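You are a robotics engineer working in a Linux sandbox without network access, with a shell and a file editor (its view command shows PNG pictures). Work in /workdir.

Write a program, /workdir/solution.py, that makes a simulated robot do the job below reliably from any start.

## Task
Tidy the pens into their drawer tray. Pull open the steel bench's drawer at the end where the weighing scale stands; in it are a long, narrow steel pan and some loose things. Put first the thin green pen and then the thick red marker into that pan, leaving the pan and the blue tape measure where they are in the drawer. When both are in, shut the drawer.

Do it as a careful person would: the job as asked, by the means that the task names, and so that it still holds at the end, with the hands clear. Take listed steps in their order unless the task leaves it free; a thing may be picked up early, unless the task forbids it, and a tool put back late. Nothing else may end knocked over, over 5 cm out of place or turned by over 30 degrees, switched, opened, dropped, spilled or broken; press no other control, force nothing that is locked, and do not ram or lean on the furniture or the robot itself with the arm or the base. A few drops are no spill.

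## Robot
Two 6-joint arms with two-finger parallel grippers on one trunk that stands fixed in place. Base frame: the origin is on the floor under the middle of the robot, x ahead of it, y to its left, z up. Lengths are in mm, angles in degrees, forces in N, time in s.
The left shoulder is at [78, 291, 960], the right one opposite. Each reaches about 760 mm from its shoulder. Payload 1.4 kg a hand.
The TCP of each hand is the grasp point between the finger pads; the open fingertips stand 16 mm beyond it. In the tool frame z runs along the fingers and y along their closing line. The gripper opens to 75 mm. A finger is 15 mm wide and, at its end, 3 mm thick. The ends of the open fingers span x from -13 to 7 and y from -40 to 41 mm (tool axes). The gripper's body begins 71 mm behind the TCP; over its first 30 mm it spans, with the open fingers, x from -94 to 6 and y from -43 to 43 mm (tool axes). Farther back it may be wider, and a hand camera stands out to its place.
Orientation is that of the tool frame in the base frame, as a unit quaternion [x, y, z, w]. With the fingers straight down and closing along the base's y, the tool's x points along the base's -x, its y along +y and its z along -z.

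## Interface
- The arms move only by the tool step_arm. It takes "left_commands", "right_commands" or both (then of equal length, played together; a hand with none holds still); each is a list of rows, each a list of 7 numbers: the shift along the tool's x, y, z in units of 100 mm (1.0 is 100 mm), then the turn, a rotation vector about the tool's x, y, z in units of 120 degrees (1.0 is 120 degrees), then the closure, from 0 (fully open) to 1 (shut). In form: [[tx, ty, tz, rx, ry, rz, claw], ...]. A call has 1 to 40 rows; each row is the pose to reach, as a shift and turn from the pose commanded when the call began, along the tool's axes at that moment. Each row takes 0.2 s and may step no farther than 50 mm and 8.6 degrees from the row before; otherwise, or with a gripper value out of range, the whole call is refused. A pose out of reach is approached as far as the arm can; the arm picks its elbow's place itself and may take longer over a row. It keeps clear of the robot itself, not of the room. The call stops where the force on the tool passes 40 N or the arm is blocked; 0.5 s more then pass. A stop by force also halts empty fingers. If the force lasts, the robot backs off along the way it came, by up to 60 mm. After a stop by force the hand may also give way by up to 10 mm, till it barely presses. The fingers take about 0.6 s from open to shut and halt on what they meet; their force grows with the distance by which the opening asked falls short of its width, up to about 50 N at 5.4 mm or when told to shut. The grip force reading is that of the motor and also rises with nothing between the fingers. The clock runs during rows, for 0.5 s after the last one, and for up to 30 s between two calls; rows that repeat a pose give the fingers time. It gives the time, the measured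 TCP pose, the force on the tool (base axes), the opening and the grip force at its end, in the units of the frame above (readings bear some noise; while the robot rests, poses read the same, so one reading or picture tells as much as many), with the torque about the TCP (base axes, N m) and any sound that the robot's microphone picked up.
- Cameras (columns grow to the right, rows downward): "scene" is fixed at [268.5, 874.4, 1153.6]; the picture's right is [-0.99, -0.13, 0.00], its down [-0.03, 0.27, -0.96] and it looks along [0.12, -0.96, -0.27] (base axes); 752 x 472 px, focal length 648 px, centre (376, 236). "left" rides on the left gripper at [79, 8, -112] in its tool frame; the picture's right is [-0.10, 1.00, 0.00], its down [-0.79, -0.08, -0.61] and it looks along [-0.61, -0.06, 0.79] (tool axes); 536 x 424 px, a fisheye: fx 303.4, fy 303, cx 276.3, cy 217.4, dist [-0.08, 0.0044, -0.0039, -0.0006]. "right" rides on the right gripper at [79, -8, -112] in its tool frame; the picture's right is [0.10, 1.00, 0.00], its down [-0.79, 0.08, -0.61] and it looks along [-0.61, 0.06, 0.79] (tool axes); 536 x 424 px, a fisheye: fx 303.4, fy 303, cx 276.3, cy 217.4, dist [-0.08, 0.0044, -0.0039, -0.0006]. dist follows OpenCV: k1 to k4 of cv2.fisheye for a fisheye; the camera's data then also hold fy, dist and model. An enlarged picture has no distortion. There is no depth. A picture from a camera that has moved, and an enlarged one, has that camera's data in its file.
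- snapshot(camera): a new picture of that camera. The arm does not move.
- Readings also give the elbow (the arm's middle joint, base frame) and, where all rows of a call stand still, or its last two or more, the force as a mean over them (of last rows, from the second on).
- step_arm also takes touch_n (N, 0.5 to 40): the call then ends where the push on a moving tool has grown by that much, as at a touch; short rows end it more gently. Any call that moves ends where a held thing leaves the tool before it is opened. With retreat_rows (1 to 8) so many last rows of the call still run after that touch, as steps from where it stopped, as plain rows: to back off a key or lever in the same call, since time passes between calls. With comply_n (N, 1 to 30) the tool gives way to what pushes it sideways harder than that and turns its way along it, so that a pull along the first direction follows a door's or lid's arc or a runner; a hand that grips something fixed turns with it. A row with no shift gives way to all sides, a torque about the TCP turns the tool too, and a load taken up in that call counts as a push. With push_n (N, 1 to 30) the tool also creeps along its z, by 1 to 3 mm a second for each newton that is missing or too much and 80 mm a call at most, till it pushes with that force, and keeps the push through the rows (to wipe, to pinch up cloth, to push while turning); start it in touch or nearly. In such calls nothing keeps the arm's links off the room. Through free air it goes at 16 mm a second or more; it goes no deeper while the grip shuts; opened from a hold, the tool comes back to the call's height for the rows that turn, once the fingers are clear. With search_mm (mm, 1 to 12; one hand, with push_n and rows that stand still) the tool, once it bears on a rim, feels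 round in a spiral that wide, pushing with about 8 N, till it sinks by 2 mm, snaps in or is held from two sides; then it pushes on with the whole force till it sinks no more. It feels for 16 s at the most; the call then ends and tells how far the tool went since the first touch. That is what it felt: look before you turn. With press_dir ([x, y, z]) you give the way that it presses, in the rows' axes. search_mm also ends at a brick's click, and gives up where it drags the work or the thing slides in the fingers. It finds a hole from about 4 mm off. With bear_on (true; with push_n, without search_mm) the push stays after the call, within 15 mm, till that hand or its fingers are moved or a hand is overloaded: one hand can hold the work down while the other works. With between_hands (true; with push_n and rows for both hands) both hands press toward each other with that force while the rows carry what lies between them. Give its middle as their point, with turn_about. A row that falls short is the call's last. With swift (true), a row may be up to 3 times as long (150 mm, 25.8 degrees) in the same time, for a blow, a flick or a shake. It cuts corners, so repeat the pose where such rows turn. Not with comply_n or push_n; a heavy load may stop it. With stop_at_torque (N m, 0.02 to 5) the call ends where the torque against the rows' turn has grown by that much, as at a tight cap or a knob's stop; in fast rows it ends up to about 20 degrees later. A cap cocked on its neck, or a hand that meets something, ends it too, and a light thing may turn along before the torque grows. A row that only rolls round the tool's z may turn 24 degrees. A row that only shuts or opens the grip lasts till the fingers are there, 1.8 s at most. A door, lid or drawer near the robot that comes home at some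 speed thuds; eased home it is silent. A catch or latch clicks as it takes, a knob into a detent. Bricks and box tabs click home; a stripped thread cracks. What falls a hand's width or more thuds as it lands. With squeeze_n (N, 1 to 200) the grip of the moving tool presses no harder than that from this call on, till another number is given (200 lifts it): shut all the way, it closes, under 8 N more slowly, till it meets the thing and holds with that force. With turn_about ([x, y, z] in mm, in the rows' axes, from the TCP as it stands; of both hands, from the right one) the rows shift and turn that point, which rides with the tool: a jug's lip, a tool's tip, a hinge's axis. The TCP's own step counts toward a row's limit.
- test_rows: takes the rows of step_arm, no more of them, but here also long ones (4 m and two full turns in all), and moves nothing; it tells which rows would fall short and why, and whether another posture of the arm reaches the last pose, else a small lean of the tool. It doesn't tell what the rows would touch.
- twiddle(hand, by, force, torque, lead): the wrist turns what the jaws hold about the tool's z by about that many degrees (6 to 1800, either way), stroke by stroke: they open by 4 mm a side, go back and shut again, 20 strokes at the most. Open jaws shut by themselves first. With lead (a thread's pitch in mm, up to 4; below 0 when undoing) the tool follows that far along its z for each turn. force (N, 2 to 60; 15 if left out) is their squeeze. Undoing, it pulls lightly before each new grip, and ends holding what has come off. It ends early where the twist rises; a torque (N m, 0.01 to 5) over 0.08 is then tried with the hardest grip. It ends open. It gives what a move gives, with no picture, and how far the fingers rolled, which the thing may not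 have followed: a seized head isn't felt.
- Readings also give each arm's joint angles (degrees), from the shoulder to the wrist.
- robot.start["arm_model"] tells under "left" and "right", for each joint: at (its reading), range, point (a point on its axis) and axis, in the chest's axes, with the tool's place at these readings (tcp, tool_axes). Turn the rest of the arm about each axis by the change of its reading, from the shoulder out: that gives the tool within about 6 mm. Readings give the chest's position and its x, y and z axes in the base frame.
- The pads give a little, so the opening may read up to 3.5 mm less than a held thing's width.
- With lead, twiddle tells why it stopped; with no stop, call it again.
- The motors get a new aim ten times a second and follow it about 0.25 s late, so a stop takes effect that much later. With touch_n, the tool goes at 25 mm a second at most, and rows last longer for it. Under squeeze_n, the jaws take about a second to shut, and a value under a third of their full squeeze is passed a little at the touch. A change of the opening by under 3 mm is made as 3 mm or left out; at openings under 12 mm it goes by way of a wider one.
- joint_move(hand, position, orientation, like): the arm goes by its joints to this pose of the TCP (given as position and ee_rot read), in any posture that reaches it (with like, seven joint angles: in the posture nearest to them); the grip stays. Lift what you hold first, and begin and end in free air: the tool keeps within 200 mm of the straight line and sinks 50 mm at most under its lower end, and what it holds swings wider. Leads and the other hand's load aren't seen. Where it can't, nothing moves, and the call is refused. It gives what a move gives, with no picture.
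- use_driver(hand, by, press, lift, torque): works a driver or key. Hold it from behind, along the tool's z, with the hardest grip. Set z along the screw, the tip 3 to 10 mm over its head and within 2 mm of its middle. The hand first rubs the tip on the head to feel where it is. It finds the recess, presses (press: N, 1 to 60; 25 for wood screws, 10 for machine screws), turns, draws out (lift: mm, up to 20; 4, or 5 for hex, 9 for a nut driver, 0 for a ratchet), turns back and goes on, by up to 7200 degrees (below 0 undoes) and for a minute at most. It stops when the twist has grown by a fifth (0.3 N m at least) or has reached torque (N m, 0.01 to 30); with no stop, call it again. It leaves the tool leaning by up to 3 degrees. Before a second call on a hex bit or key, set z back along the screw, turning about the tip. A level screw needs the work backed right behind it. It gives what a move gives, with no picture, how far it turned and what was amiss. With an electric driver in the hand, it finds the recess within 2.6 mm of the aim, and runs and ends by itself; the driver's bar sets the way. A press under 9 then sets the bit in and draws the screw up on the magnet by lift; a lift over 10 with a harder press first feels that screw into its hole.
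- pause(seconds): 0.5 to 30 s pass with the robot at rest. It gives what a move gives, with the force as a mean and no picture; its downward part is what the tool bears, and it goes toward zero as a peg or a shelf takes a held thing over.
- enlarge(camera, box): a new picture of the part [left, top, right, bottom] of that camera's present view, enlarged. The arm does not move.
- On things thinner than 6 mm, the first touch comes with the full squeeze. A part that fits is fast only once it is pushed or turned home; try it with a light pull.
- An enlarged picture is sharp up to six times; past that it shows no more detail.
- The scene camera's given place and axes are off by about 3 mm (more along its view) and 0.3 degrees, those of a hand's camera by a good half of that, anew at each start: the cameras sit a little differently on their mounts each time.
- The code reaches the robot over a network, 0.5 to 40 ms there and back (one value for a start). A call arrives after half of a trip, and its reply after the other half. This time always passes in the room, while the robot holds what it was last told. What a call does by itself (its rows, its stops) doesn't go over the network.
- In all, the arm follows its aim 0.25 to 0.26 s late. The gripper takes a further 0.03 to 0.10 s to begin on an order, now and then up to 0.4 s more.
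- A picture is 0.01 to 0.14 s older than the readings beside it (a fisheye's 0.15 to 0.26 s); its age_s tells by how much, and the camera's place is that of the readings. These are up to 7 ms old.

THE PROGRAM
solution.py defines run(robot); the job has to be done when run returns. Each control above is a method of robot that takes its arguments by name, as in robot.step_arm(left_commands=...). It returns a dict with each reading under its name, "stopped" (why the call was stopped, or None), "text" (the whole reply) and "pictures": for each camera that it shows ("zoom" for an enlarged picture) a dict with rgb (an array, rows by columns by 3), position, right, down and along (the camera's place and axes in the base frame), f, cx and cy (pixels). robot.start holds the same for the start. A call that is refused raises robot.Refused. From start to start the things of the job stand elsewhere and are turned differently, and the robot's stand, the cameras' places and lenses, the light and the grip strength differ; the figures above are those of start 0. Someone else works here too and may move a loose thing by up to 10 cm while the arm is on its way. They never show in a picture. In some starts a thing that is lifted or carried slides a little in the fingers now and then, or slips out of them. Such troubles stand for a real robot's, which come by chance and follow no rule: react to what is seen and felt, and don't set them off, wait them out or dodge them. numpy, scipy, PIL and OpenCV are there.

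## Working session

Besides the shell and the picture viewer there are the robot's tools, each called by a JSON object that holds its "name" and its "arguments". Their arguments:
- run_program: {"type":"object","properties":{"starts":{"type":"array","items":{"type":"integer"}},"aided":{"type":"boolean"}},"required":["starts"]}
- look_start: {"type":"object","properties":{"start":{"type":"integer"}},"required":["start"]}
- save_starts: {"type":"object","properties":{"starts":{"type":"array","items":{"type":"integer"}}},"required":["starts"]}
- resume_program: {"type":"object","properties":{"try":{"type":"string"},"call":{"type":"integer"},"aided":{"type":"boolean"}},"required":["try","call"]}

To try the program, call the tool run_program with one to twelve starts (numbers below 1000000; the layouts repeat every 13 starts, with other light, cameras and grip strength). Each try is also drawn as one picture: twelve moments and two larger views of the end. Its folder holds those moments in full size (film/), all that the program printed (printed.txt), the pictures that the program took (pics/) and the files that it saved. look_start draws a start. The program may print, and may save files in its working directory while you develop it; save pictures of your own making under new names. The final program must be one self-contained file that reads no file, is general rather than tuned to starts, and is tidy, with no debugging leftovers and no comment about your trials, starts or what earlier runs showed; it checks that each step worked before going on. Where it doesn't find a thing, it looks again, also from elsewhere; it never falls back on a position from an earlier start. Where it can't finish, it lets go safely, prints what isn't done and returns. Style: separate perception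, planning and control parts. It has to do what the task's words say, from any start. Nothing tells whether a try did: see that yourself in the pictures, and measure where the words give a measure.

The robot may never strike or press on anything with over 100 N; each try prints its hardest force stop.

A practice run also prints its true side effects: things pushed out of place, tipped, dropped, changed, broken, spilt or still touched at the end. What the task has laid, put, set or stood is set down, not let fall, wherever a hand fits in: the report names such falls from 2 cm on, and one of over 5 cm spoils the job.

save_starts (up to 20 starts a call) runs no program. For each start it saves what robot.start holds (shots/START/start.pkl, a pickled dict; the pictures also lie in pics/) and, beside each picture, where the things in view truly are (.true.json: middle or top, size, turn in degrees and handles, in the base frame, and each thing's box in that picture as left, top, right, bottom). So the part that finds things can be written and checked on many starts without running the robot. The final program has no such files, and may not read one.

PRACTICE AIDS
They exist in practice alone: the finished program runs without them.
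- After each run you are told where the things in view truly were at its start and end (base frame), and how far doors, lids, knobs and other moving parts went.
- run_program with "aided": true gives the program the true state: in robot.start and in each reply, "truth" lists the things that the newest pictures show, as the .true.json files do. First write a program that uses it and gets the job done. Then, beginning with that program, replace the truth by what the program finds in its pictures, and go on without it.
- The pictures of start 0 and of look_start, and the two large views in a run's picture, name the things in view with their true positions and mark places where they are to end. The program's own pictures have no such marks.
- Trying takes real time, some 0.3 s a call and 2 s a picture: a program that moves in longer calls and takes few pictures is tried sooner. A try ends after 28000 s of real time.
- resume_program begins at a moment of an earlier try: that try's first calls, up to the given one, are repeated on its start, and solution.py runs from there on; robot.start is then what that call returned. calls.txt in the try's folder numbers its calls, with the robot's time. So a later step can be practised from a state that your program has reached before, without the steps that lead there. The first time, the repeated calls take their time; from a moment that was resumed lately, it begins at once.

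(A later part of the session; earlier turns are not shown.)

```bash
cd /workdir && cat src/a_head.py src/b_model.py src/f_control.py
```

```text
"""Open the bench drawer, lay the green pen and then the red marker in its pan, shut the drawer.

Lengths are in mm and angles in degrees. The work is done in the drawer's frame: its origin is on
the room's floor under the middle of the handle, x points into the bench, y to the left and z up.
The hands' readings are some degrees off, so every picture is first matched to the drawer's edges,
which tells where the hand truly is.
"""
from copy import deepcopy
from dataclasses import dataclass, field
from functools import lru_cache, partial
from itertools import product

import cv2
import numpy as np
from scipy import ndimage
from scipy.spatial.transform import Rotation as Rot

AHEAD, LEFT, UP = np.eye(3)
SIDES = {"left": 1, "right": -1}


class Setback(Exception):
    """A step did not work; it may be tried again."""


class Stopped(Setback):
    """The robot broke off a move."""


# ======================================================================================
# Geometry
# ======================================================================================

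def unit(v):
    v = np.asarray(v, float)
    return v / np.maximum(np.linalg.norm(v, axis=-1, keepdims=True), 1e-9)


def turn(axis, degrees):
    """Rotation matrices about one axis, for one angle or an array of angles."""
    return Rot.from_rotvec(np.multiply.outer(np.radians(degrees), unit(axis))).as_matrix()


def spin(vector):
    """Rotation matrix of a rotation vector in degrees."""
    return Rot.from_rotvec(vector, degrees=True).as_matrix()


def rotation_vector(matrix):
    return Rot.from_matrix(matrix).as_rotvec(degrees=True)


def transposed(matrices):
    return np.swapaxes(matrices, -1, -2)


def rotated(matrices, vectors):
    return np.einsum("...ij,...j->...i", matrices, vectors)


def heading(degrees):
    """Level unit vectors at these angles from the x axis."""
    angle = np.radians(degrees)
    return np.stack([np.cos(angle), np.sin(angle), np.zeros_like(angle)], axis=-1)


def wrap(degrees):
    return (degrees + 180.0) % 360.0 - 180.0


def grid(*values):
    """All combinations of the given values, one to a row."""
    return np.stack(np.meshgrid(*values, indexing="ij"), axis=-1).reshape(-1, len(values)).astype(float)


def ramp(value, low, high):
    return np.clip((value - low) / (high - low), 0.0, 1.0)


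def corner_distance(first, second):
    """Signed distance from the corner where both of two signed distances are negative."""
    return np.hypot(np.maximum(first, 0), np.maximum(second, 0)) + np.minimum(np.maximum(first, second), 0)


def outline_distance(points, half_sizes, radius=0.0):
    """Signed level distance from a rectangle with rounded corners about the origin."""
    return corner_distance(np.abs(points[..., 0]) - half_sizes[0] + radius,
                           np.abs(points[..., 1]) - half_sizes[1] + radius) - radius


@dataclass
class Pose:
    """A place and the axes there, as the columns of a matrix; or arrays of both."""
    at: np.ndarray
    axes: np.ndarray

    def __getitem__(self, index):
        return Pose(self.at[index], self.axes[index])

    def place(self, points):
        at = self.at if self.at.ndim == 1 else self.at[:, None]
        return at + np.asarray(points, float) @ transposed(self.axes)

    def local(self, points):
        return (np.asarray(points, float) - self.at) @ self.axes

    def times(self, other):
        return Pose(self.at + rotated(self.axes, other.at), self.axes @ other.axes)

    def inverse(self):
        return Pose(-rotated(transposed(self.axes), self.at), transposed(self.axes))

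    def shifted(self, shift):
        return Pose(self.at + shift, self.axes)

    def nudged(self, change):
        """This pose after a shift (three numbers) and a turn about its own place (three more)."""
        return Pose(self.at + change[..., :3], spin(change[..., 3:6]) @ self.axes)

    def change_to(self, other):
        return np.concatenate([other.at - self.at, rotation_vector(other.axes @ transposed(self.axes))], axis=-1)


def level_pose(x, y, z, yaw):
    return Pose(np.stack(np.broadcast_arrays(x, y, z), axis=-1).astype(float), turn(UP, yaw))


def pose_of(places, height):
    """Level poses from their x, y and yaw."""
    return level_pose(places[..., 0], places[..., 1], height, places[..., 2])


def place_of(pose):
    return np.r_[pose.at[:2], np.degrees(np.arctan2(pose.axes[1, 0], pose.axes[0, 0]))]


def is_near(first, second, distance, degrees):
    change = first.change_to(second)
    return np.linalg.norm(change[:3]) < distance and np.linalg.norm(change[3:]) < degrees


def straight(start, goal, count=25):
    """Poses at even steps from one pose to another."""
    return start.nudged(np.outer(np.linspace(0, 1, count), start.change_to(goal)))


# ======================================================================================
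# Shapes of the furniture, the things and the hand
# ======================================================================================

HANDLE_HEIGHT, HANDLE_HALF, HANDLE_RADIUS = 790.0, 90.0, 6.0
PANEL_FRONT, PANEL_BACK, PANEL_HALF, PANEL_BOTTOM, PANEL_TOP = 43.0, 58.0, 270.0, 718.5, 858.5
WALL_FRONT, WALL_HALF, WALL_TOP, WALL_BACK, FLOOR, FILLET = 61.0, 244.0, 833.5, 540.0, 735.0, 2.0
BENCH_FRONT, BENCH_UNDERSIDE, BENCH_TOP = 25.5, 863.5, 897.0
TRAVEL = 380.0

PAN_OUTSIDE, PAN_MOUTH, PAN_BOTTOM = (133.0, 81.0), (117.7, 66.0), (106.0, 56.0)
PAN_RIM, PAN_FLOOR, PAN_CORNER = 798.0, 736.5, 20.0
TAPE_RADIUS, TAPE_HEIGHT = 42.0, 70.0

FINGERTIP, FULL_GAP = 16.0, 75.0
FINGERS_DOWN = np.diag([-1.0, 1.0, -1.0])
CAMERA_IN_TOOL = np.array([79.0, 0.0, -112.0])
FINGER_OUTLINE = np.array([  # x, z and thickness round a finger plate, in tool axes
    [7, 16, 3], [-8, 16, 3], [-28, -3, 6], [-48, -21, 13], [-62, -31, 17], [-78, -38, 21],
    [-94, -42, 24], [-94, -63, 24], [-44, -63, 24], [6, -63, 24], [6, -50, 24], [6, -27, 15],
    [7, -5, 6]], float)


@dataclass(frozen=True)
class Kind:
    """A pen as a rod along its own x; stretches of it are given from its middle."""
    name: str
    half_length: float
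    radius: float
    channel: int          # of its colour in an RGB picture
    vivid: tuple          # log colour ratios between which a pixel comes to count as coloured
    coloured: tuple       # (from, to, weight) of each coloured stretch
    plain: tuple          # (from, to) of each stretch without that colour
    black: tuple          # (from, to) of each black stretch
    grip_range: tuple     # where it may be gripped
    clip: float           # where the clip or cap begins, on which a finger would get a poor hold


PEN = Kind("green pen", 71.0, 4.8, 1, (0.08, 0.24), ((-61, -15, 1), (-9, 20, 1)),
           ((-76, -61), (20, 45)), ((22, 52),), (-10, 32), -19.0)
MARKER = Kind("red marker", 68.0, 8.7, 0, (0.2, 0.55), ((-68.5, -61.5, 4), (21, 68, 1)),
              ((-80, -68.5), (-61.5, -40), (-5, 21), (68, 82)), (), (-34, 12), 21.0)
PENS = (PEN, MARKER)


def solid_boxes(opening):
    """The drawer's sheets and the bench top, each as its lower and its upper corner."""
    return np.array([
        [[PANEL_FRONT, -PANEL_HALF, PANEL_BOTTOM], [PANEL_BACK, PANEL_HALF, PANEL_TOP]],
        [[PANEL_BACK, -WALL_HALF, FLOOR - 2], [WALL_FRONT, WALL_HALF, WALL_TOP]],
        [[PANEL_BACK, WALL_HALF, FLOOR - 2], [WALL_BACK, WALL_HALF + 1, WALL_TOP]],
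        [[PANEL_BACK, -WALL_HALF - 1, FLOOR - 2], [WALL_BACK, -WALL_HALF, WALL_TOP]],
        [[PANEL_BACK, -WALL_HALF, FLOOR - 2], [WALL_BACK, WALL_HALF, FLOOR]],
        [[opening + BENCH_FRONT, -1500, BENCH_UNDERSIDE], [opening + 700, 600, BENCH_TOP]]])


@dataclass
class Line:
    """A straight feature: a "step" in brightness, a thin bright "ridge", or the middle of a shiny "rod"."""
    start: tuple
    end: tuple
    look: str = "step"
    bright: np.ndarray = field(default_factory=lambda: np.zeros(3))   # the brighter side of a step, if known
    of_bench: bool = False

    def placed(self, pose):
        return Line(*pose.place([self.start, self.end]), self.look, pose.axes @ self.bright)


def furniture_lines(opening, eye):
    def across(x, half, z, **details):
        return Line((x, -half, z), (x, half, z), **details)

    in_light = float(opening > 40)
    lines = [across(opening + BENCH_FRONT, 400, BENCH_TOP, bright=UP + AHEAD, of_bench=True),
             across(opening + BENCH_FRONT, 400, BENCH_UNDERSIDE, bright=UP, of_bench=True),
             across(PANEL_FRONT, PANEL_HALF, PANEL_TOP, bright=in_light * AHEAD),
             across(PANEL_FRONT, PANEL_HALF, PANEL_BOTTOM),
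             across(WALL_FRONT, WALL_HALF - 5, WALL_TOP, look="ridge"),
             across(WALL_FRONT + FILLET, WALL_HALF - 5, FLOOR, bright=AHEAD),
             across(0, HANDLE_HALF - 12, HANDLE_HEIGHT, look="rod")]
    if in_light:
        lines.append(across(PANEL_BACK, PANEL_HALF, PANEL_TOP, bright=-AHEAD))
    for side in (1, -1):
        end, wall, leg = side * PANEL_HALF, side * WALL_HALF, side * HANDLE_HALF
        inwards = -side * LEFT * (side * eye[1] < WALL_HALF)
        foot = wall + side * FILLET + 2 * FILLET * inwards[1]
        lines += [Line((PANEL_FRONT, end, PANEL_BOTTOM), (PANEL_FRONT, end, PANEL_TOP)),
                  Line((PANEL_FRONT, end, PANEL_TOP), (PANEL_BACK, end, PANEL_TOP), bright=-side * LEFT),
                  Line((WALL_FRONT + 5, wall, WALL_TOP), (WALL_FRONT + opening, wall, WALL_TOP), look="ridge"),
                  Line((WALL_FRONT + 5, foot, FLOOR), (WALL_FRONT + opening, foot, FLOOR), bright=inwards),
                  Line((10, leg, HANDLE_HEIGHT), (PANEL_FRONT - 3, leg, HANDLE_HEIGHT), look="rod")]
    return lines


def pan_lines():
    """The straight parts of the outer and inner edge of the pan's rim, in the pan's frame."""
    long, short = np.array(PAN_MOUTH) - PAN_CORNER
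    lines = []
    for (length, width), rim in ((PAN_OUTSIDE, -1), (PAN_MOUTH, 1)):
        for side in (1, -1):
            lines += [Line((-long, side * width, PAN_RIM), (long, side * width, PAN_RIM), bright=rim * side * LEFT),
                      Line((side * length, -short, PAN_RIM), (side * length, short, PAN_RIM), bright=rim * side * AHEAD)]
    return lines


def pen_distance(kind, pen, points):
    """Signed distance from a pen at this pose."""
    along, across, up = np.moveaxis(pen.local(points), -1, 0)
    return np.sqrt(np.maximum(np.abs(along) - kind.half_length, 0) ** 2 + across ** 2 + up ** 2) - kind.radius


def finger_points(gap, side):
    x, z, thickness = FINGER_OUTLINE.T
    inner = np.column_stack([x, np.full_like(x, side * gap / 2), z])
    return np.vstack([inner, inner + np.outer(side * thickness, LEFT)])


def beside_fingertips(points):
    """How far points in tool axes lie outside the two edges that run up from the fingertips."""
    front, heel, upper = FINGER_OUTLINE[:3, :2]
    outwards = unit(upper - heel) @ [[0, -1], [1, 0]]
    return np.maximum(points[..., 0] - front[0], (points[..., ::2] - heel) @ outwards)


def hand_balls():
    """Balls that stake out the shut hand: centres in tool axes, radii, and how far each goes per mm of gap."""
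    def outline(corners, step):
        return np.vstack([np.linspace(a, b, int(np.linalg.norm(b - a) / step) + 1, endpoint=False)
                          for a, b in zip(corners, np.roll(corners, -1, axis=0))])

    parts = [(outline(finger_points(0, side)[len(FINGER_OUTLINE):], 18), 0, side) for side in (1, -1)]
    rail = np.array([[6, 43, 0], [6, -43, 0], [-94, -43, 0], [-94, 43, 0]], float)
    parts += [(outline(rail + z * UP, 30), 0, 0) for z in (-66, -82)]
    parts += [(np.linspace([-44, 0, -100], [-44, 0, -190], 4), 37, 0),
              (np.linspace([10, 0, -125], [55, 0, -125], 3), 14, 0),
              (np.array([[85, 0, -120]]), 25, 0)]
    return (np.vstack([centres for centres, _, _ in parts]),
            np.concatenate([np.full(len(centres), float(radius)) for centres, radius, _ in parts]),
            np.vstack([np.tile(side * LEFT / 2, (len(centres), 1)) for centres, _, side in parts]))


@dataclass
class Contents:
    """What is known to be in the drawer. A pen's pose has its x along it, the pan's along its length."""
    pan: Pose = None
    tape: np.ndarray = None
    pens: dict = field(default_factory=dict)

    def lies_in_pan(self, pen):
        return bool(outline_distance(self.pan.local(pen.at), PAN_MOUTH, PAN_CORNER) < 0)

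    def pan_is_at(self, pan):
        """Notes the pan's pose; what lies in it has gone along."""
        for kind, pen in self.pens.items():
            if self.lies_in_pan(pen):
                self.pens[kind] = pan.times(self.pan.inverse()).times(pen)
        self.pan = pan


# ======================================================================================
# Control
# ======================================================================================

class Body:
    """The robot's arms, grippers and cameras, in terms of what they read."""

    TURN_PER_ROW, ROWS_PER_CALL, SETTLING_ROWS = 6.0, 24, 2

    def __init__(self, robot):
        self.robot, self.reply = robot, robot.start
        self.closure = {side: 1 - self.gap(side) / FULL_GAP for side in SIDES}

    def reading(self, side):
        return Pose(np.array(self.reply[f"{side}_position"]), Rot.from_quat(self.reply[f"{side}_ee_rot"]).as_matrix())

    def gap(self, side):
        return self.reply[f"{side}_finger_gap"]

    def force(self, side):
        return np.array(self.reply[f"{side}_wrist_force"])

    def view(self, source):
        picture = self.robot.snapshot(camera=source)["pictures"][source]
        if source in SIDES:
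            return View(source, picture, self.reading(source), self.gap(source))
        return View(source, picture, camera_pose(picture))

    def _send(self, side, steps, **options):
        rows = np.column_stack([steps, np.full(len(steps), np.clip(self.closure[side], 0, 1))])
        try:
            self.reply = self.robot.step_arm(**{f"{side}_commands": rows.tolist()}, **options)
        except self.robot.Refused as refusal:
            raise Setback(f"a move was refused ({refusal})") from None
        if self.reply["stopped"]:
            raise Stopped(f"the {side} arm stopped ({self.reply['stopped']})")

    def set_gap(self, side, gap, **options):
        self.closure[side] = 1 - gap / FULL_GAP
        self._send(side, np.zeros((2, 6)), **options)

    def follow(self, side, path, pace):
        """Moves the aim through the poses of a path by at most `pace` a row, relative to the first of them.

        Starting from the read pose thus keeps the offset by which the aim holds the soft arm up.
        """
        changes = path[:-1].change_to(path[1:])
        effort = np.r_[0, np.cumsum(np.maximum(np.linalg.norm(changes[:, :3], axis=1) / pace,
                                               np.linalg.norm(changes[:, 3:], axis=1) / self.TURN_PER_ROW))]
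        marks = np.r_[np.linspace(0, effort[-1], int(effort[-1]) + 2)[1:], [effort[-1]] * self.SETTLING_ROWS]
        places = np.interp(marks, effort, np.arange(len(effort)))
        before = np.minimum(places.astype(int), len(changes) - 1)
        rows = path[before].nudged((places - before)[:, None] * changes[before])
        origin = path[0]
        for chunk in np.array_split(np.arange(len(marks)), 1 + len(marks) // self.ROWS_PER_CALL):
            steps = origin.inverse().times(rows[chunk])
            self._send(side, np.column_stack([steps.at / 100, rotation_vector(steps.axes) / 120]))
            origin = rows[chunk[-1]]


class Pilot:
    """Moves the hands and takes pictures in the drawer's frame."""

    def __init__(self, robot):
        self.body, self.contents = Body(robot), Contents()
        self.arms = {side: Kinematics(robot.start, side) for side in SIDES}
        self.locator = Locator(self.arms, [600.0, 0.0])

    @property
    def planner(self):
        return Planner(self.arms, self.locator, self.contents)

    def tool(self, side):
        return self.locator.tool(side, self.body.reading(side))

    def look(self, source):
        """A located view, and how well the furniture fits it."""
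        view = self.body.view(source)
        return view, self.locator.locate(view, self.contents)

    def follow(self, side, path, pace):
        self.body.follow(side, self.locator.reading(side, path), pace)

    def shift(self, side, shift, pace):
        """Moves the aim by this much, and tells how far the hand came."""
        start = self.tool(side)
        self.follow(side, straight(start, start.shifted(shift)), pace)
        return self.tool(side).at - start.at

    def go(self, side, goal, pace=20.0, within=None):
        """Goes straight to a pose; with `within`, makes up for a larger miss."""
        self.follow(side, straight(self.tool(side), goal), pace)
        if within and np.linalg.norm(self.tool(side).change_to(goal)) > within:
            self.follow(side, straight(self.tool(side), goal), pace)

    def travel(self, side, goal, grip=None):
        """Goes to a pose round whatever is in the way."""
        route = self.planner.route(side, self.tool(side), goal, self.body.gap(side), grip)
        self.follow(side, route, 20.0 if grip else 30.0)
        if np.linalg.norm(self.tool(side).at - goal.at) > 25:
            raise Setback(f"the {side} hand did not get where it was sent")

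    def travel_in_base(self, side, reading):
        self.travel(side, self.locator.tool(side, reading))

    def rest(self, side):
        if np.linalg.norm(self.body.reading(side).at - resting_pose(side).at) > 30:
            self.travel_in_base(side, resting_pose(side))

    def make_way_for(self, side):
        self.rest("left" if side == "right" else "right")
```

```bash
cd /workdir && cat src/c_view.py
```

```text
# ======================================================================================
# Perception: pictures, and where the hand truly is
# ======================================================================================

def camera_pose(picture):
    axes = np.column_stack([picture["right"], picture["down"], picture["along"]])
    return Pose(np.array(picture["position"], float), Rot.from_matrix(axes).as_matrix())


class View:
    """A camera's picture. `reading` is the read pose of the hand that carries it (or of the fixed camera).

    Once the view is located, `tool` is that pose as it truly is in the drawer's frame, and `opening`
    tells how far the drawer was out.
    """

    def __init__(self, source, picture, reading, gap=None):
        self.source, self.reading = source, reading
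        self.tool, self.opening = None, 0.0
        self.lens = {"fy": picture["f"], "dist": None, **picture}
        self.rgb = np.asarray(picture["rgb"])
        self.mount = reading.inverse().times(camera_pose(picture))
        self.tone = cv2.GaussianBlur(60 * np.log(self.rgb.astype(np.float32) + 25), (0, 0), 0.7)
        self.free = self._free_pixels(gap)

    @property
    def eye(self):
        return self.tool.place(self.mount.at)

    def _distort(self, angle):
        k, square = self.lens["dist"], angle * angle
        return np.tan(angle) if k is None else angle * (1 + square * (k[0] + square * (k[1] + square * (k[2] + square * k[3]))))

    def project_from_tool(self, points):
        x, y, z = np.moveaxis(self.mount.local(points), -1, 0)
        radius = np.hypot(x, y) + 1e-9
        scale = self._distort(np.minimum(np.arctan2(radius, z), 1.4)) / radius
        return np.stack([self.lens["cx"] + self.lens["f"] * scale * x,
                         self.lens["cy"] + self.lens["fy"] * scale * y], axis=-1)

    def project(self, points, tool=None):
        return self.project_from_tool((tool or self.tool).local(points))

    def rays_in_tool(self, pixels):
        x = (pixels[..., 0] - self.lens["cx"]) / self.lens["f"]
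        y = (pixels[..., 1] - self.lens["cy"]) / self.lens["fy"]
        radius = np.hypot(x, y) + 1e-9
        angles = np.linspace(0, 1.4, 300)
        angle = np.interp(radius, self._distort(angles), angles)
        sine = np.sin(angle) / radius
        return np.stack([x * sine, y * sine, np.cos(angle)], axis=-1) @ self.mount.axes.T

    def on_level(self, pixels, height):
        """Where the pixels' rays meet a level plane."""
        rays = self.rays_in_tool(pixels) @ self.tool.axes.T
        return self.eye + rays * ((height - self.eye[2]) / np.minimum(rays[..., 2], -1e-3))[..., None]

    def _free_pixels(self, gap):
        """Pixels inside the lens circle that the hand itself does not cover."""
        free = np.full(self.rgb.shape[:2], gap is None, np.uint8)
        if gap is not None:
            cv2.circle(free, (round(self.lens["cx"]), round(self.lens["cy"])), round(0.93 * self.lens["f"]), 1, -1)
            body = grid([6, -40], np.linspace(-43, 43, 5), [-63, -110])
            for part in (finger_points(gap, 1), finger_points(gap, -1), body):
                outline = cv2.convexHull(np.round(self.project_from_tool(part)).astype(np.int32))
                cv2.fillConvexPoly(free, outline, 0)
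        return cv2.erode(free, np.ones((7, 7), np.uint8), borderValue=0).astype(np.float32)

    @staticmethod
    def sample(image, pixels):
        flat = pixels.reshape(-1, pixels.shape[-2], 2).astype(np.float32)
        values = cv2.remap(image, flat, None, cv2.INTER_LINEAR, borderValue=0)
        return values.reshape(pixels.shape[:-1] + image.shape[2:])

    def profiles(self, middles, spans, reach):
        """The picture across each short piece of line, at seven places along it, and where it is seen."""
        along = np.linspace(-0.5, 0.5, 7)[None, :, None, None] * spans[:, None, None]
        across = np.arange(-reach, reach + 1)[None, None, :, None] * normals_of(spans)[:, None, None]
        pixels = middles[:, None, None] + along + across
        seen = ndimage.minimum_filter1d(self.sample(self.free, pixels).min(axis=1), 3, axis=1) > 0.99
        return self.sample(self.tone, pixels), seen


def normals_of(spans):
    return unit(spans) @ [[0, 1], [-1, 0]]


def peaks_of(response, faint):
    """Local maxima of a response along its last axis, as evidence from 0 to 1."""
    response = np.maximum(response, 0)
    peaks = np.maximum(response - 0.7 * ndimage.uniform_filter1d(response, 7), 0)
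    evidence = peaks ** 2 / (peaks ** 2 + faint ** 2) * (0.6 + 0.4 * peaks / (peaks + 6 * faint))
    return evidence * (response >= ndimage.maximum_filter1d(response, 3))


def step_evidence(tones, rising):
    """`rising` is 1 or -1 for each piece where it is known which side is the brighter, else 0."""
    slopes = ndimage.gaussian_filter1d(tones, 0.8, axis=2, order=1)
    mean = slopes.mean(axis=1)
    sharp = np.linalg.norm(mean, axis=-1) - 0.35 * np.linalg.norm(slopes.std(axis=1), axis=-1)
    return peaks_of(sharp, 0.25) * np.where(mean.sum(axis=-1) * rising[:, None] < 0, 0.3, 1.0)


def ridge_evidence(tones):
    bends = -ndimage.gaussian_filter1d(tones.mean(axis=(1, 3)), 1.0, axis=1, order=2)
    light = tones.mean(axis=(1, 3))
    crest = light - np.maximum(np.roll(light, 3, axis=1), np.roll(light, -3, axis=1))
    return peaks_of(bends, 0.15) * (0.55 + 0.45 * ramp(crest, -1, 2))


def rod_evidence(tones, radii):
    """A shiny rod shows as a band full of streaks between two calm ones."""
    slopes = np.abs(ndimage.gaussian_filter1d(tones.mean(axis=3), 0.8, axis=2, order=1)).mean(axis=1)
    busy = ramp(ndimage.maximum_filter1d(slopes, 3), 0.4, 1.6)
    evidence = np.zeros_like(busy)
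    for index, radius in enumerate(radii):
        calm = max(radius * 0.6, 3)
        offsets = np.abs(np.arange(-round(radius + calm + 1), round(radius + calm + 1) + 1))
        inside, outside = offsets <= radius, offsets > radius + 1
        evidence[index] = ndimage.correlate1d(busy[index], inside / inside.sum() - outside / outside.sum())
    return ramp(evidence, 0.1, 0.8)


def hidden(eye, points, boxes):
    """Which points lie behind one of the boxes as seen from the eye."""
    rays = points - eye
    rays = np.where(np.abs(rays) < 1e-6, 1e-6, rays)
    last = 1 - 4 / np.linalg.norm(rays, axis=-1)
    behind = np.zeros(last.shape, bool)
    for low, high in boxes:
        first, second = (low - eye) / rays, (high - eye) / rays
        enter, leave = np.minimum(first, second).max(axis=-1), np.maximum(first, second).min(axis=-1)
        behind |= np.maximum(enter, 0) < np.minimum(leave, last)
    return behind


def hidden_by_pan(eye, points, pan):
    if pan is None:
        return np.zeros(points.shape[:-1], bool)
    eye, points = pan.local(eye), pan.local(points)
    below = points[..., 2] < PAN_RIM - 1
    at_rim = points + (eye - points) * ((PAN_RIM - points[..., 2]) / (eye[2] - points[..., 2] + 1e-6))[..., None]
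    inside = outline_distance(points, PAN_MOUTH, PAN_CORNER) < 0
    body = np.array([[[*-np.array(PAN_BOTTOM), FLOOR], [*PAN_BOTTOM, PAN_RIM]]])
    return below & np.where(inside, outline_distance(at_rim, PAN_MOUTH, PAN_CORNER) > 0,
                            (outline_distance(at_rim, PAN_OUTSIDE, PAN_CORNER) < 3) | hidden(eye, points, body))


def hidden_by_pens(eye, points, pens):
    """Which points lie behind a pen, or so close beside it that its edge could be taken for theirs."""
    behind = np.zeros(len(points), bool)
    for kind, pen in pens.items():
        share = np.clip((pen.at[2] - points[:, 2]) / (eye[2] - points[:, 2] + 1e-6), 0, 1)
        behind |= pen_distance(kind, pen, points + share[:, None] * (eye - points)) < kind.radius + 4
    return behind


def soften(evidence, seen, width):
    """Widens each edge to a hump, scored against what a chance match would give."""
    humps = np.zeros_like(evidence)
    for shift in range(-int(2.5 * width), int(2.5 * width) + 1):
        rolled = ndimage.shift(evidence, (0, shift), order=0)
        humps = np.maximum(humps, rolled * np.exp(-0.5 * (shift / width) ** 2))
    chance = ((humps * seen).sum(axis=1) + 3) / (seen.sum(axis=1) + 15)
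    return np.where(seen, humps - chance[:, None], 0.0)


class EdgeMatch:
    """Short pieces of a model's lines, scored as a linear function of the model's `size` parameters.

    `project(change, points, of_bench)` gives the pixels of the model's points after a change of these.
    """

    MARGIN = 16

    def __init__(self, view, eye, lines, ends, owners, project, size, reach):
        self.ends, self.owners, self.reach = ends, owners, reach
        looks, bright, of_bench = (np.array([getattr(line, name) for line in lines])[owners]
                                   for name in ("look", "bright", "of_bench"))
        middles, none = ends.mean(axis=1), np.zeros(size)
        origins = project(none, middles, of_bench)
        spans = project(none, ends[:, 1], of_bench) - project(none, ends[:, 0], of_bench)

        def sideways(change, shift=0.0):
            return np.sum((project(change, middles + shift, of_bench) - origins) * normals_of(spans), axis=1)

        self.slopes = np.column_stack([sideways(step) * 10 for step in np.eye(size) / 10])
        self.rods = looks == "rod"
        aside = HANDLE_RADIUS * unit(np.cross(ends[:, 1] - ends[:, 0], middles - eye))
        self.radii = np.abs(sideways(none, aside)) * self.rods
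        tones, seen = view.profiles(origins, spans, reach + self.MARGIN)
        evidence = step_evidence(tones, np.sign(sideways(none, bright / 2)))
        ridges = looks == "ridge"
        evidence[ridges] = np.maximum(ridge_evidence(tones[ridges]), 0.5 * evidence[ridges])
        evidence[self.rods] = rod_evidence(tones[self.rods], self.radii[self.rods])
        self.evidence, self.seen = (table[:, self.MARGIN:-self.MARGIN] for table in (evidence * seen, seen))
        self.weights = np.minimum(np.linalg.norm(spans, axis=1) / 16, 1.0) * np.where(self.rods, 2.5, 1.0)
        self.tables = {}

    def _lookup(self, table, changes):
        offsets = np.clip(changes @ self.slopes.T + self.reach, 0, 2 * self.reach - 1e-3)
        low = offsets.astype(int)
        rows = np.arange(len(table))
        return table[rows, low] + (table[rows, low + 1] - table[rows, low]) * (offsets - low)

    def scores(self, changes, width):
        if width not in self.tables:
            self.tables[width] = soften(self.evidence, self.seen, width)
        return self._lookup(self.tables[width], changes) @ self.weights

    def hits(self, change):
        """How well each piece lies on an edge, from 0 to 1, and whether it is in the picture."""
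        near = ndimage.maximum_filter1d(self.evidence, 3, axis=1)
        return self._lookup(near, change[None])[0], self._lookup(self.seen.astype(float), change[None])[0] > 0.5

    def share(self, change, chosen=True):
        """The share of the chosen pieces in the picture that lie on an edge."""
        hits, seen = self.hits(change)
        weights = self.weights * seen * chosen
        return weights @ hits / max(weights.sum(), 4.0)

    def information(self, change):
        """What the pieces that lie on an edge tell about the parameters; those of a line err together."""
        weights = self.weights * self.hits(change)[0] / (1 + self.radii ** 2 / 4)
        per_line = np.bincount(self.owners, weights)[self.owners]
        return (self.slopes.T * weights / (1 + per_line)) @ self.slopes


def climb(score, starts, spreads, rng, samples=60, rounds=3):
    """Improves every start by random search; `spreads` pairs step sizes with edge widths."""
    best = starts
    for steps, width in spreads:
        for _ in range(rounds):
            trials = best[:, None] + rng.normal(size=(len(best), samples, len(steps))) @ steps.T
            trials[:, 0] = best
            values = score(trials.reshape(-1, best.shape[1]), width).reshape(len(best), samples)
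            elite = np.take_along_axis(trials, np.argsort(-values, axis=1)[:, :samples // 10, None], axis=1)
            best = elite.mean(axis=1)
    return best, score(best, spreads[-1][1])


def pieces(lines, eye, angle=0.06):
    """Cuts lines into pieces that look about equally long; also gives each piece's line."""
    ends, owners = [], []
    for index, line in enumerate(lines):
        start, end = np.array([line.start, line.end], float)
        fine = np.linspace(start, end, 60)
        arc = np.r_[0, np.cumsum(np.linalg.norm(np.diff(unit(fine - eye), axis=0), axis=1))]
        if arc[-1] > 0.015:
            cuts = np.interp(np.linspace(0, arc[-1], int(arc[-1] / angle) + 2), arc, np.linspace(0, 1, 60))
            points = start + np.outer(cuts, end - start)
            ends += list(zip(points, points[1:]))
            owners += [index] * (len(points) - 1)
    return np.array(ends), np.array(owners)


def furniture_match(view, tool, opening, reach, contents):
    """The edges of the furniture and a known pan; parameters are the hand's shift, its turn and the opening."""
    eye = tool.place(view.mount.at)
    lines = furniture_lines(opening, eye)
    if contents.pan is not None:
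        lines += [line.placed(contents.pan) for line in pan_lines()]
    ends, owners = pieces(lines, eye)
    middles = ends.mean(axis=1)
    keep = ~(hidden(eye, middles, solid_boxes(opening)) | hidden_by_pan(eye, middles, contents.pan)
             | hidden_by_pens(eye, middles, contents.pens))
    half = np.array(view.free.shape[::-1]) / 2
    keep &= np.all(np.abs(view.project(middles, tool) - half) < half + 50, axis=1)

    def project(change, points, of_bench):
        return view.project(points + change[6] * np.outer(of_bench, AHEAD), tool.nudged(change))

    return EdgeMatch(view, eye, lines, ends[keep], owners[keep], project, 7, reach)


@dataclass
class Registration:
    tool: Pose
    opening: float
    information: np.ndarray
    score: float
    share: float
    handle_share: float


def register(view, tool, opening, covariance, contents, samples=12000, finalists=5):
    """Finds the hand's true pose and the drawer's opening, near the given ones, from the furniture's edges."""
    rng = np.random.default_rng(0)
    precision = np.linalg.inv(covariance)

    def searcher(change, reach):
        match = furniture_match(view, tool.nudged(change), opening + change[6], reach, contents)
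        stiffness = match.slopes.T @ match.slopes / len(match.slopes)

        def score(steps, width):
            total = steps + change
            return match.scores(steps, width) - 8 * np.log1p(np.sum(total @ precision * total, axis=1) / 16)

        def spread(pixels):
            return np.linalg.cholesky(np.linalg.inv(4 * precision + 7 * stiffness / pixels ** 2))

        return match, score, spread

    _, score, spread = searcher(np.zeros(7), 70)
    starts = 1.2 * rng.normal(size=(samples, 7)) @ np.linalg.cholesky(covariance).T
    starts = starts[np.argsort(-score(starts, 4.0))[:samples // 120]]
    starts, values = climb(score, starts, [(spread(6), 4.0), (spread(4), 2.5), (spread(2), 1.5)], rng)
    results = []
    for change in distinct(starts, values, spread(4), finalists):
        for widths in ((2.5, 1.5), (1.5, 1.0)):
            match, score, spread = searcher(change, 20)
            steps, values = climb(score, np.zeros((4, 7)), [(spread(1.2 * w), w) for w in widths], rng, 100, 4)
            step = steps[np.argmax(values)]
            change = np.r_[tool.change_to(tool.nudged(change).nudged(step)), change[6] + step[6]]
        results.append(Registration(tool.nudged(change), opening + change[6], match.information(step),
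                                    values.max(), match.share(step), match.share(step, match.rods)))
    return max(results, key=lambda result: result.score)


def distinct(candidates, values, scale, count):
    """The best candidates that differ from each other by more than the given scale."""
    chosen = []
    whitened = candidates @ np.linalg.inv(scale).T
    for index in np.argsort(-values):
        if len(chosen) < count and all(np.linalg.norm(whitened[index] - whitened[i]) > 2.5 for i in chosen):
            chosen.append(index)
    return candidates[chosen]
```

```bash
cd /workdir && cat src/d_filter.py; cat dev/tail.py dev/ed.py dev/chk.py
```

```text
class Locator:
    """A Kalman filter over the bench's place and yaw, the drawer's opening and each camera's pose error.

    A hand's error has a lasting part (a shift, and offsets of the three wrist joints) and a passing
    one (a shift and a turn) that changes as the hand moves. The fixed camera has only the latter.
    """

    LASTING = np.array([6.5, 6.5, 6.5, 2.6, 1.6, 2.1])
    PASSING = np.array([2.6, 2.6, 2.6, 0.6, 0.6, 0.7])
    SURPRISE = np.array([6.0, 6.0, 6.0, 2.5, 2.5, 2.5])
    FIXED_CAMERA = np.array([3.5, 4.5, 3.5, 0.35, 0.35, 0.35])
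    FIRST = {"left": 4, "right": 16, "scene": 28}

    def __init__(self, arms, handle):
        hand = np.r_[self.LASTING, self.PASSING]
        self.covariance = np.diag(np.r_[15, 20, 0.5, 0.5, hand, hand, np.zeros(6), self.FIXED_CAMERA] ** 2)
        self.state = np.r_[handle, np.zeros(len(self.covariance) - 2)]
        self.arms, self.last_readings = arms, {}

    @property
    def opening(self):
        return self.state[3]

    @property
    def handle(self):
        """The handle's x and y in the base frame."""
        return self._drawer(self.state).at[:2]

    @staticmethod
    def _drawer(state):
        x, y, yaw, opening = state[:4]
        return level_pose(x, y, 0, yaw).shifted(-opening * heading(yaw))

    def _error(self, source, poses, state):
        shift, offsets, passing = np.split(state[self.FIRST[source]:][:12], [3, 6])
        by_wrist = self.arms[source].change_by_wrist(poses, offsets) if source in SIDES else 0.0
        return np.r_[shift, 0, 0, 0] + by_wrist + passing

    def tool(self, source, reading, change=0.0):
        """The hand's true pose in the drawer's frame when it reads so."""
        state = self.state + change
        return self._drawer(state).inverse().times(reading.nudged(self._error(source, reading, state)))

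    def reading(self, source, tool):
        """What the hand reads when it is truly at this pose in the drawer's frame."""
        pose = self._drawer(self.state).times(tool)
        return pose.nudged(-self._error(source, pose, self.state))

    def drawer_moved(self, outwards, doubt):
        self.state[3] += outwards
        self.covariance[3, 3] += doubt ** 2

    def drawer_is_at(self, opening):
        self.covariance[3], self.covariance[:, 3] = 0.0, 0.0
        self.drawer_moved(opening - self.opening, 0.5)

    def _passing(self, source):
        return slice(self.FIRST[source] + 6, self.FIRST[source] + 12)

    def _allow_for_motion(self, view):
        change = self.last_readings.get(view.source, view.reading).change_to(view.reading)
        self.last_readings[view.source] = view.reading
        keep = np.exp(-np.linalg.norm(change[:3]) / 200 - np.linalg.norm(change[3:]) / 50)
        part = self._passing(view.source)
        self.state[part] *= keep
        self.covariance[part] *= keep
        self.covariance[:, part] *= keep
        self.covariance[part, part] += (1 - keep ** 2) * np.diag(self.PASSING ** 2)
        self.drawer_moved(0.0, 0.5 * (self.opening > 20))

    def _jacobian(self, view):
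        tool = self.tool(view.source, view.reading)
        return np.column_stack([np.r_[tool.change_to(self.tool(view.source, view.reading, step)), step[3]] * 100
                                for step in np.eye(len(self.state)) / 100])

    def match(self, view, contents):
        """Fits the furniture to the view, as far from the present estimate as its doubt allows."""
        self._allow_for_motion(view)
        jacobian = self._jacobian(view)
        return register(view, self.tool(view.source, view.reading), self.opening,
                        jacobian @ self.covariance @ jacobian.T, contents)

    def learn(self, view, found):
        jacobian = self._jacobian(view)
        before = jacobian @ self.covariance @ jacobian.T
        after = np.linalg.inv(np.linalg.inv(before) + found.information)
        gain = self.covariance @ jacobian.T @ np.linalg.inv(before)
        self.state += gain @ np.r_[self.tool(view.source, view.reading).change_to(found.tool),
                                   found.opening - self.opening]
        self.covariance -= gain @ (before - after) @ gain.T
        return found

    def locate(self, view, contents):
        """Gives the view its true pose; a poor fit is tried again with more doubt."""
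        found = self.match(view, contents)
        if found.share < 0.68:
            doubting, part = deepcopy(self), self._passing(view.source)
            doubting.covariance[part, part] += np.diag(self.SURPRISE ** 2)
            doubting.drawer_moved(0.0, 6.0 * (self.opening > 20))
            other = doubting.match(view, contents)
            if other.score > found.score + 4:
                self.covariance, found = doubting.covariance, other
        if found.share > 0.42:
            self.learn(view, found)
        view.tool, view.opening = self.tool(view.source, view.reading), self.opening
        return found


# ======================================================================================
# Perception: finding the drawer and the things in it
# ======================================================================================

def handle_candidates(arms, view):
    """Likely places of the shut drawer's handle: sought at all distances, then along the bench."""
    def fit_at(distance):
        locator = Locator(arms, [distance, 0.0])
        return locator.learn(view, locator.match(view, Contents())), locator.handle

    def edge_score(tool):
        match = furniture_match(view, tool, 0.0, 20, Contents())
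        return match.scores(grid([-3, 0, 3], [-4, 0, 4], *[[0]] * 5), 2.5).max()

    places = []
    for found, handle in sorted(map(fit_at, range(540, 790, 35)), key=lambda fit: -fit[0].score)[:3]:
        shifts = sorted(range(-252, 253, 12), key=lambda shift: -edge_score(found.tool.shifted(shift * LEFT)))
        places += [handle - [0, shift] for shift in shifts[:2]]
    return places


def find_drawer(arms, views):
    """A Locator for the place of the shut drawer that suits all views best, or None if none shows it well."""
    def trial(handle):
        locator = Locator(arms, handle)
        return locator, [locator.learn(view, locator.match(view, Contents())) for view in views]

    locator, fits = max((trial(place) for view in views[:2] for place in handle_candidates(arms, view)),
                        key=lambda result: sum(fit.score for fit in result[1]))
    return locator if any(fit.score > 15 and fit.share > 0.55 and fit.handle_share > 0.3 for fit in fits) else None


def pan_match(view, place, reach):
    """The rim's edges for a pan at x, y and yaw, if any are in view; the parameters are changes of these."""
    pan = pose_of(place, 0)
    eye, lines = pan.local(view.eye), pan_lines()
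    ends, owners = pieces(lines, eye)
    keep = ~hidden(view.eye, pan.place(ends.mean(axis=1)), solid_boxes(view.opening))

    def project(change, points, _):
        return view.project(pose_of(place + change, 0).place(points))

    return EdgeMatch(view, eye, lines, ends[keep], owners[keep], project, 3, reach) if keep.sum() > 3 else None


@lru_cache(maxsize=8)
def pan_candidates(view, count=5):
    """Likely places (x, y, yaw) of the pan, from a plan of the picture at the height of its rim."""
    step, middle = 2.0, np.array([WALL_FRONT + 200, 0, 0])
    ticks = np.arange(-330, 331, step)
    plan = grid(ticks, ticks, [PAN_RIM]).reshape(len(ticks), len(ticks), 3)
    points = plan + middle
    pixels = view.project(points)
    tone = view.sample(view.tone.mean(axis=2), pixels)
    valid = view.sample(view.free, pixels) * ~hidden(view.eye, points, solid_boxes(view.opening))
    valid = cv2.erode(valid * (points[..., 0] > WALL_FRONT), np.ones((3, 3)))
    long, short = np.round((np.array(PAN_MOUTH) - PAN_CORNER) * 2 / step).astype(int)
    found = []
    for yaw in np.arange(0, 180, 3.0):
        turned = plan @ turn(UP, yaw).T
        cells = ((turned[..., 1::-1] - ticks[0]) / step).astype(np.float32)
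        image, seen = (cv2.remap(layer, cells, None, cv2.INTER_LINEAR) for layer in (tone, valid))
        total = 0
        for axis, length in ((0, short), (1, long)):
            slope = np.abs(ndimage.uniform_filter1d(np.gradient(image, axis=axis), 7, axis=1 - axis))
            peaks = np.maximum(slope - ndimage.uniform_filter1d(slope, 7, axis=axis), 0) * seen
            lines = length * ndimage.uniform_filter1d(peaks / (peaks + 0.5), length, axis=1 - axis)
            lines = ndimage.maximum_filter1d(lines, 3, axis=axis)
            total += sum(np.sqrt(np.maximum(np.roll(lines, outer, axis) * np.roll(lines, inner, axis), 0))
                         + 0.25 * (np.roll(lines, outer, axis) + np.roll(lines, inner, axis))
                         for outer, inner in np.round(np.outer([1, -1], [PAN_OUTSIDE[axis], PAN_MOUTH[axis]])
                                                      / step).astype(int))
        centres = turned + middle
        extent = np.abs(turn(UP, yaw)[:2, :2]) @ PAN_MOUTH
        total *= (centres[..., 0] > WALL_FRONT + extent[0] - 8) & (centres[..., 0] < WALL_BACK - extent[0])
        total *= np.abs(centres[..., 1]) < WALL_HALF - extent[1] + 8
        best = np.unravel_index(np.argmax(total), total.shape)
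        found.append([*centres[best][:2], yaw, total[best]])
    found = np.array(found)
    return distinct(found[:, :3], found[:, 3], np.diag([3.0, 3.0, 3.0]), count)


@dataclass
class Sighting:
    """A thing's pose, the score of its fit, and the share of its features that the pictures bear out."""
    pose: Pose = None
    score: float = 0.0
    share: float = 0.0


def fixes_pan(sighting):
    """Whether both the sides and an end of the rim are borne out."""
    return sighting.score > 11 and sighting.share > 0.42


def fit_pan(views, place):
    """Fits the rim near a place; the share is that of the ends or of the sides, whichever is less."""
    rng = np.random.default_rng(0)
    for reach, widths in ((30, (4.0, 2.5, 1.5)), (14, (1.5, 1.0))):
        matches = [match for match in (pan_match(view, place, reach) for view in views) if match]
        if not matches:
            return Sighting(pose_of(place, 0))
        starts = rng.normal(size=(8, 3)) * [1, 1, 0.4] * widths[0]
        steps, values = climb(lambda changes, width: sum(match.scores(changes, width) for match in matches),
                              starts, [(np.diag([0.6, 0.6, 0.3]) * width, width) for width in widths], rng)
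        step = steps[np.argmax(values)]
        place = place + step
    share = min(max(match.share(step, match.owners % 2 == way) for match in matches) for way in (0, 1))
    return Sighting(pose_of(place, 0), values.max(), share)


def find_pan(views, known=None):
    """The pan as the views show it. It is taken to be near a known pose unless another fits clearly better."""
    best = max((fit_pan(views, place) for view in views[-3:] for place in pan_candidates(view)),
               key=lambda sighting: sighting.score)
    if known is None:
        return best
    near = fit_pan(views, place_of(known))
    return best if fixes_pan(best) and best.score > 1.25 * near.score + 2 else near


class Colours:
    """A view's colours, judged against the grey of the steel, and the pixels that show the drawer's floor."""

    def __init__(self, view, pan):
        self.view = view
        height, width = view.free.shape
        pixels = grid(np.arange(0.5, height, 2), np.arange(0.5, width, 2))[:, ::-1].reshape(height // 2, -1, 2)
        points = view.on_level(pixels, FLOOR + 7)
        floor = (points[..., 0] > WALL_FRONT - 8) & (points[..., 0] < WALL_BACK)
        floor &= np.abs(points[..., 1]) < WALL_HALF + 8
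        floor &= ~hidden(view.eye, points + 7 * unit(view.eye - points), solid_boxes(view.opening))
        floor &= ~hidden_by_pan(view.eye, points, pan)
        self.floor = view.free * cv2.resize(floor.astype(np.float32), (width, height))
        logs = np.log(cv2.GaussianBlur(view.rgb.astype(np.float32), (0, 0), 0.7) + 14)
        steel = logs[self.floor > 0.5] if self.floor.sum() > 500 else logs.reshape(-1, 3)
        self.logs = logs - np.median(steel - steel.mean(axis=1, keepdims=True), axis=0)
        light = logs.mean(axis=2)
        around = np.log(cv2.medianBlur(view.rgb.mean(axis=2).astype(np.uint8), 61).astype(np.float32) + 14)
        self.black = ramp(around - light, 0.15, 0.5)

    def vivid(self, channel, thresholds):
        others = np.delete(self.logs, channel, axis=2).max(axis=2)
        return ramp(self.logs[..., channel] - others, *thresholds)


def blobs(image, smallest):
    """Middle pixels of the bright patches in an image, the largest first."""
    _, _, stats, middles = cv2.connectedComponentsWithStats((image > 0.5).astype(np.uint8))
    areas = stats[1:, cv2.CC_STAT_AREA]
    return middles[1:][[index for index in np.argsort(-areas) if areas[index] >= smallest]]


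def find_tape(colours):
    """The place of the tape measure, known by the blue on its near side, or None."""
    view = colours.view
    for pixel in blobs(colours.vivid(2, (0.15, 0.4)) * colours.floor, 60):
        place = view.on_level(pixel, FLOOR + TAPE_HEIGHT / 2)
        place += 15 * unit((place - view.eye) * [1, 1, 0])
        if abs(place[1]) < WALL_HALF - 25:
            return place
    return None


class PenPattern:
    """Scores poses of a pen by where the picture has, and has not, its colour."""

    def __init__(self, kind, colours):
        self.view, mask = colours.view, colours.floor
        vivid = colours.vivid(kind.channel, kind.vivid)
        self.layers = np.dstack([vivid * mask, colours.black * mask, mask]).astype(np.float32)
        inside = np.array([-0.6, 0, 0.6]) * kind.radius
        beside = np.array([-1, 1]) * (kind.radius + 2.5)
        groups = [(low, high, inside, (2 * weight, 0, -0.8 * weight)) for low, high, weight in kind.coloured]
        groups += [(low, high, beside, (-weight, 0, 0)) for low, high, weight in kind.coloured]
        groups += [(low, high, inside, (-1.2, 0, 0)) for low, high in kind.plain]
        groups += [(low, high, inside, (0, 0.6, -0.1)) for low, high in kind.black]
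        cells, gains = [], []
        for low, high, across, gain in groups:
            cuts = np.linspace(low, high, round((high - low) / 2.5) + 1)
            cells.append(grid((cuts[1:] + cuts[:-1]) / 2, across))
            gains.append(np.tile(gain, (len(cells[-1]), 1)))
        self.cells, self.gains = np.vstack(cells), np.vstack(gains)
        self.gains = self.gains / np.maximum(self.gains.sum(axis=1), 0).sum()

    def _values(self, poses):
        axes = poses.axes[:, :, 0]
        across = unit(np.cross(axes, poses.at - self.view.eye))
        points = poses.at[:, None] + self.cells @ np.stack([axes, across], axis=1)
        return self.view.sample(self.layers, self.view.project(points))

    def scores(self, poses):
        """1 for a perfect match of the whole pen."""
        return np.sum(self._values(poses) * self.gains, axis=(1, 2))

    def seen(self, pose):
        """The share of the pen's coloured parts that this view would show."""
        weights = np.maximum(self.gains[:, 0], 0)
        return weights @ self._values(pose[None])[0, :, 2] / weights.sum()


def find_pen(kind, colours, known=None):
    """The best fit of a pen that lies flat. It stays near a known pose unless another fits clearly better."""
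    pattern, height = PenPattern(kind, colours), FLOOR + kind.radius + 0.5

    def fit(starts, stiffness=0.0):
        def score(places, _=None):
            return pattern.scores(pose_of(places, height)) - stiffness * np.sum((places - starts[0]) ** 2, axis=1)

        chosen = distinct(starts, score(starts), np.diag([4.0, 4.0, 8.0]), 6)
        places, values = climb(score, chosen, [(np.eye(3) * size, None) for size in (3.0, 1.2, 0.5)],
                               np.random.default_rng(0))
        pose = pose_of(places[np.argmax(values)], height)
        return Sighting(pose, pattern.scores(pose[None])[0], pattern.seen(pose))

    spots = np.concatenate([np.arange(low + 3, high, 10) for low, high, _ in kind.coloured])
    yaws, along = grid(np.arange(0, 360, 6), spots).T
    starts = [np.column_stack([(colours.view.on_level(pixel, height) - along[:, None] * heading(yaws))[:, :2], yaws])
              for pixel in blobs(pattern.layers[..., 0], 12)[:5]]
    best = fit(np.vstack(starts)) if starts else Sighting()
    if known is None:
        return best
    near = fit(place_of(known)[None], 0.0007)
    return best if best.score > max(near.score + 0.15, 0.3) else near




# ---- development logging (not part of the final program) ----
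import pickle as _pickle
np.set_printoptions(precision=1, suppress=True, linewidth=220)
_LOG, _LOOKS, _S = [], [], {}
class _Proxy:
    def __init__(s, r): s.r = r; s.start = r.start; s.Refused = r.Refused; _LOG.append(('start', r.start)); s.note(r.start)
    def note(s, o):
        for t in o.get('truth') or []: _S[t['name']] = t
    def __getattr__(s, n):
        def f(**kw):
            o = getattr(s.r, n)(**kw); _LOG.append((n + ':' + str(len(_LOG)), o)); s.note(o)
            odd = [k for k in o if 'reach' in k or 'sound' in k]
            if odd or o.get('stopped'): print('   !', len(_LOG) - 1, o.get('stopped'), [(k, o[k]) for k in odd])
            return o
        return f
def _true(name):
    if name not in _S or 'tool drawer' not in _S: return None
    t = _S[name]; return np.r_[(np.array(t['centre']) - _S['tool drawer']['handles'][0])[:2], t['yaw']]
def _wrap(cls, name, after):
    old = getattr(cls, name)
    def new(*a, **k):
        r = old(*a, **k); after(r, *a, **k); return r
    setattr(cls, name, new)
def _looked(r, p, source):
    v, f = r; d = _S.get('tool drawer'); err = p.locator.state[p.locator.FIRST[source]:][:12]
    print('%3d look %s sc %.0f %.2f %.2f op %.1f (true %s) yaw %.1f err %s at %s' % (len(_LOG) - 1, source, f.score, f.share, f.handle_share, p.locator.opening, d and d['now'], p.locator.state[2], err, v.tool.at))
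    _LOOKS.append(dict(call=len(_LOG) - 1, source=source, reading=(v.reading.at, v.reading.axes), tool=(v.tool.at, v.tool.axes), opening=v.opening, gap=p.body.gap(source) if source in SIDES else None,
                       pan=p.contents.pan and place_of(p.contents.pan), pens={}))
def _noted(r, w, view, kinds):
    for k, s in r.items():
        t = _true('pen' if k is PEN else 'marker pen')
        print('      %s %.2f seen %.2f %s true %s%s' % (k.name, s.score, s.share, s.pose and place_of(s.pose), t, ' unsure' if k in w.unsure else ''))
        for l in _LOOKS:
            if np.allclose(l['tool'][0], view.tool.at) and s.pose: l['pens'][k.name] = place_of(s.pose); l['pan'] = place_of(w.contents.pan)
def _moved(r, p, side, path, pace):
    o = p.body.reply
    print('%3d   move %s t %.0f to %s miss %s F %s gap %.1f' % (len(_LOG) - 1, side, o['t'], path.at[-1], path[-1].change_to(p.tool(side)), np.array(o[side + '_wrist_force']), p.body.gap(side)))
def _planned(v, P, *a):
    m = np.min([P._margins(v.side, v.tool(r)[None], v.gap, v.kind, v.held() if r >= 60 else None) for r in (0, 30, 60, HOVER)], axis=0)[:, 0]
    print('    plan %s %s pen %s along %.0f z %s gap %.0f margins %s' % (v.side, v.kind.name, place_of(v.pen), v.hand.at[0], (100 * v.hand.axes[:, 2]).round(), v.gap, m))
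_wrap(Pilot, 'look', _looked); _wrap(PenWork, '_note', _noted); _wrap(Pilot, 'follow', _moved)
_wrap(Planner, 'grip', _planned); _wrap(Planner, 'lay', _planned)
_wrap(Body, 'set_gap', lambda r, b, side, gap, **k: print('%3d   gap %s %.0f -> %.1f force %.0f' % (len(_LOG) - 1, side, gap, b.gap(side), b.reply[side + '_grasp_force'])))
_find_pan, _find_drawer, _run = find_pan, find_drawer, run
def find_pan(views, known=None):
    s = _find_pan(views, known); print('      pan %.0f %.2f %s true %s' % (s.score, s.share, place_of(s.pose), _true('small steel pan'))); return s
def find_drawer(arms, views):
    l = _find_drawer(arms, views); d = _S.get('tool drawer'); print('    drawer', l and l.handle, 'true', d and d['handles'][0]); return l
def run(robot):
    try: _run(_Proxy(robot))
    finally: _pickle.dump(_LOG, open('log.pkl', 'wb')); _pickle.dump(_LOOKS, open('looks.pkl', 'wb'))

_run2, _print, _OUT = run, print, open('detail.txt', 'w')
def print(*a):
    _print(*a, file=_OUT, flush=True)
    if str(a[0]).startswith(('Setback', 'Done', 'Not done')): _print(str(a[0])[:110])
def sub(f,a,b,n=1):
    s=open(f).read(); assert s.count(a)==n,(f,a,s.count(a)); open(f,'w').write(s.replace(a,b))
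def between(f,a,b,new):
    s=open(f).read(); i=s.index(a); j=s.index(b,i) if b else len(s); open(f,'w').write(s[:i]+new+s[j:])
A,B,C,D,E,F,G=['/workdir/src/'+n+'.py' for n in 'a_head b_model c_view d_filter e_plan f_control g_job'.split()]
# summary of aided runs: setbacks, true end places in the pan's frame, moves of things, perception errors
import sys,glob,pickle,re,os,numpy as np
np.set_printoptions(precision=0,suppress=True,linewidth=200)
for r in sorted(glob.glob('/workdir/runs/'+sys.argv[1]+'*'),key=lambda r:(r.split('_')[0],int(r.split('start')[1]))):
    L=pickle.load(open(r+'/log.pkl','rb')); T={}; hist={}
    for i,(n,o) in enumerate(L):
        tr=o.get('truth') or []
        for t in tr:
            if t['name']=='tool drawer': H=np.array(t['handles'][0])*[1,1,0]
        for t in tr:
            if t['name'] in('pen','marker pen','small steel pan','tape measure') and any(u['name']=='tool drawer' for u in tr):
                p=np.r_[np.array(t['centre'])-H,t['yaw']]; h=hist.setdefault(t['name'],[])
                if (not h or np.abs(h[-1][1]-p)[:3].max()>6) and (p[2]<800): h.append((i,p))
                T[t['name']]=p
    f=r+'/detail.txt' if os.path.exists(r+'/detail.txt') else r+'/printed.txt'; txt=open(f).read()
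    pan=T.get('small steel pan'); out=[]
    for k in('pen','marker pen'):
        if k in T:
            a=np.radians(pan[3]); d=T[k][:2]-pan[:2]; out.append('%s %s z%.0f yaw%.0f'%(k[:3],np.array([d@[np.cos(a),np.sin(a)],d@[-np.sin(a),np.cos(a)]]),T[k][2],(T[k][3]-pan[3]+90)%180-90))
    sh=[float(m) for m in re.findall(r'look \w+ sc \d+ ([\d.]+)',txt)]
    print(os.path.basename(r),'|',' '.join(out),'| min share %.2f'%min(sh),txt.strip().split('\n')[-1][:60])
    for k,h in hist.items():
        if len(h)>(2 if 'pen' in k else 1): print('      moved',k,[(i,p.round().tolist()) for i,p in h])
    for l in txt.split('\n'):
        if l.startswith('Setback') or (l.startswith('   !') and 'reach' in l): print('     ',l[:150])
```

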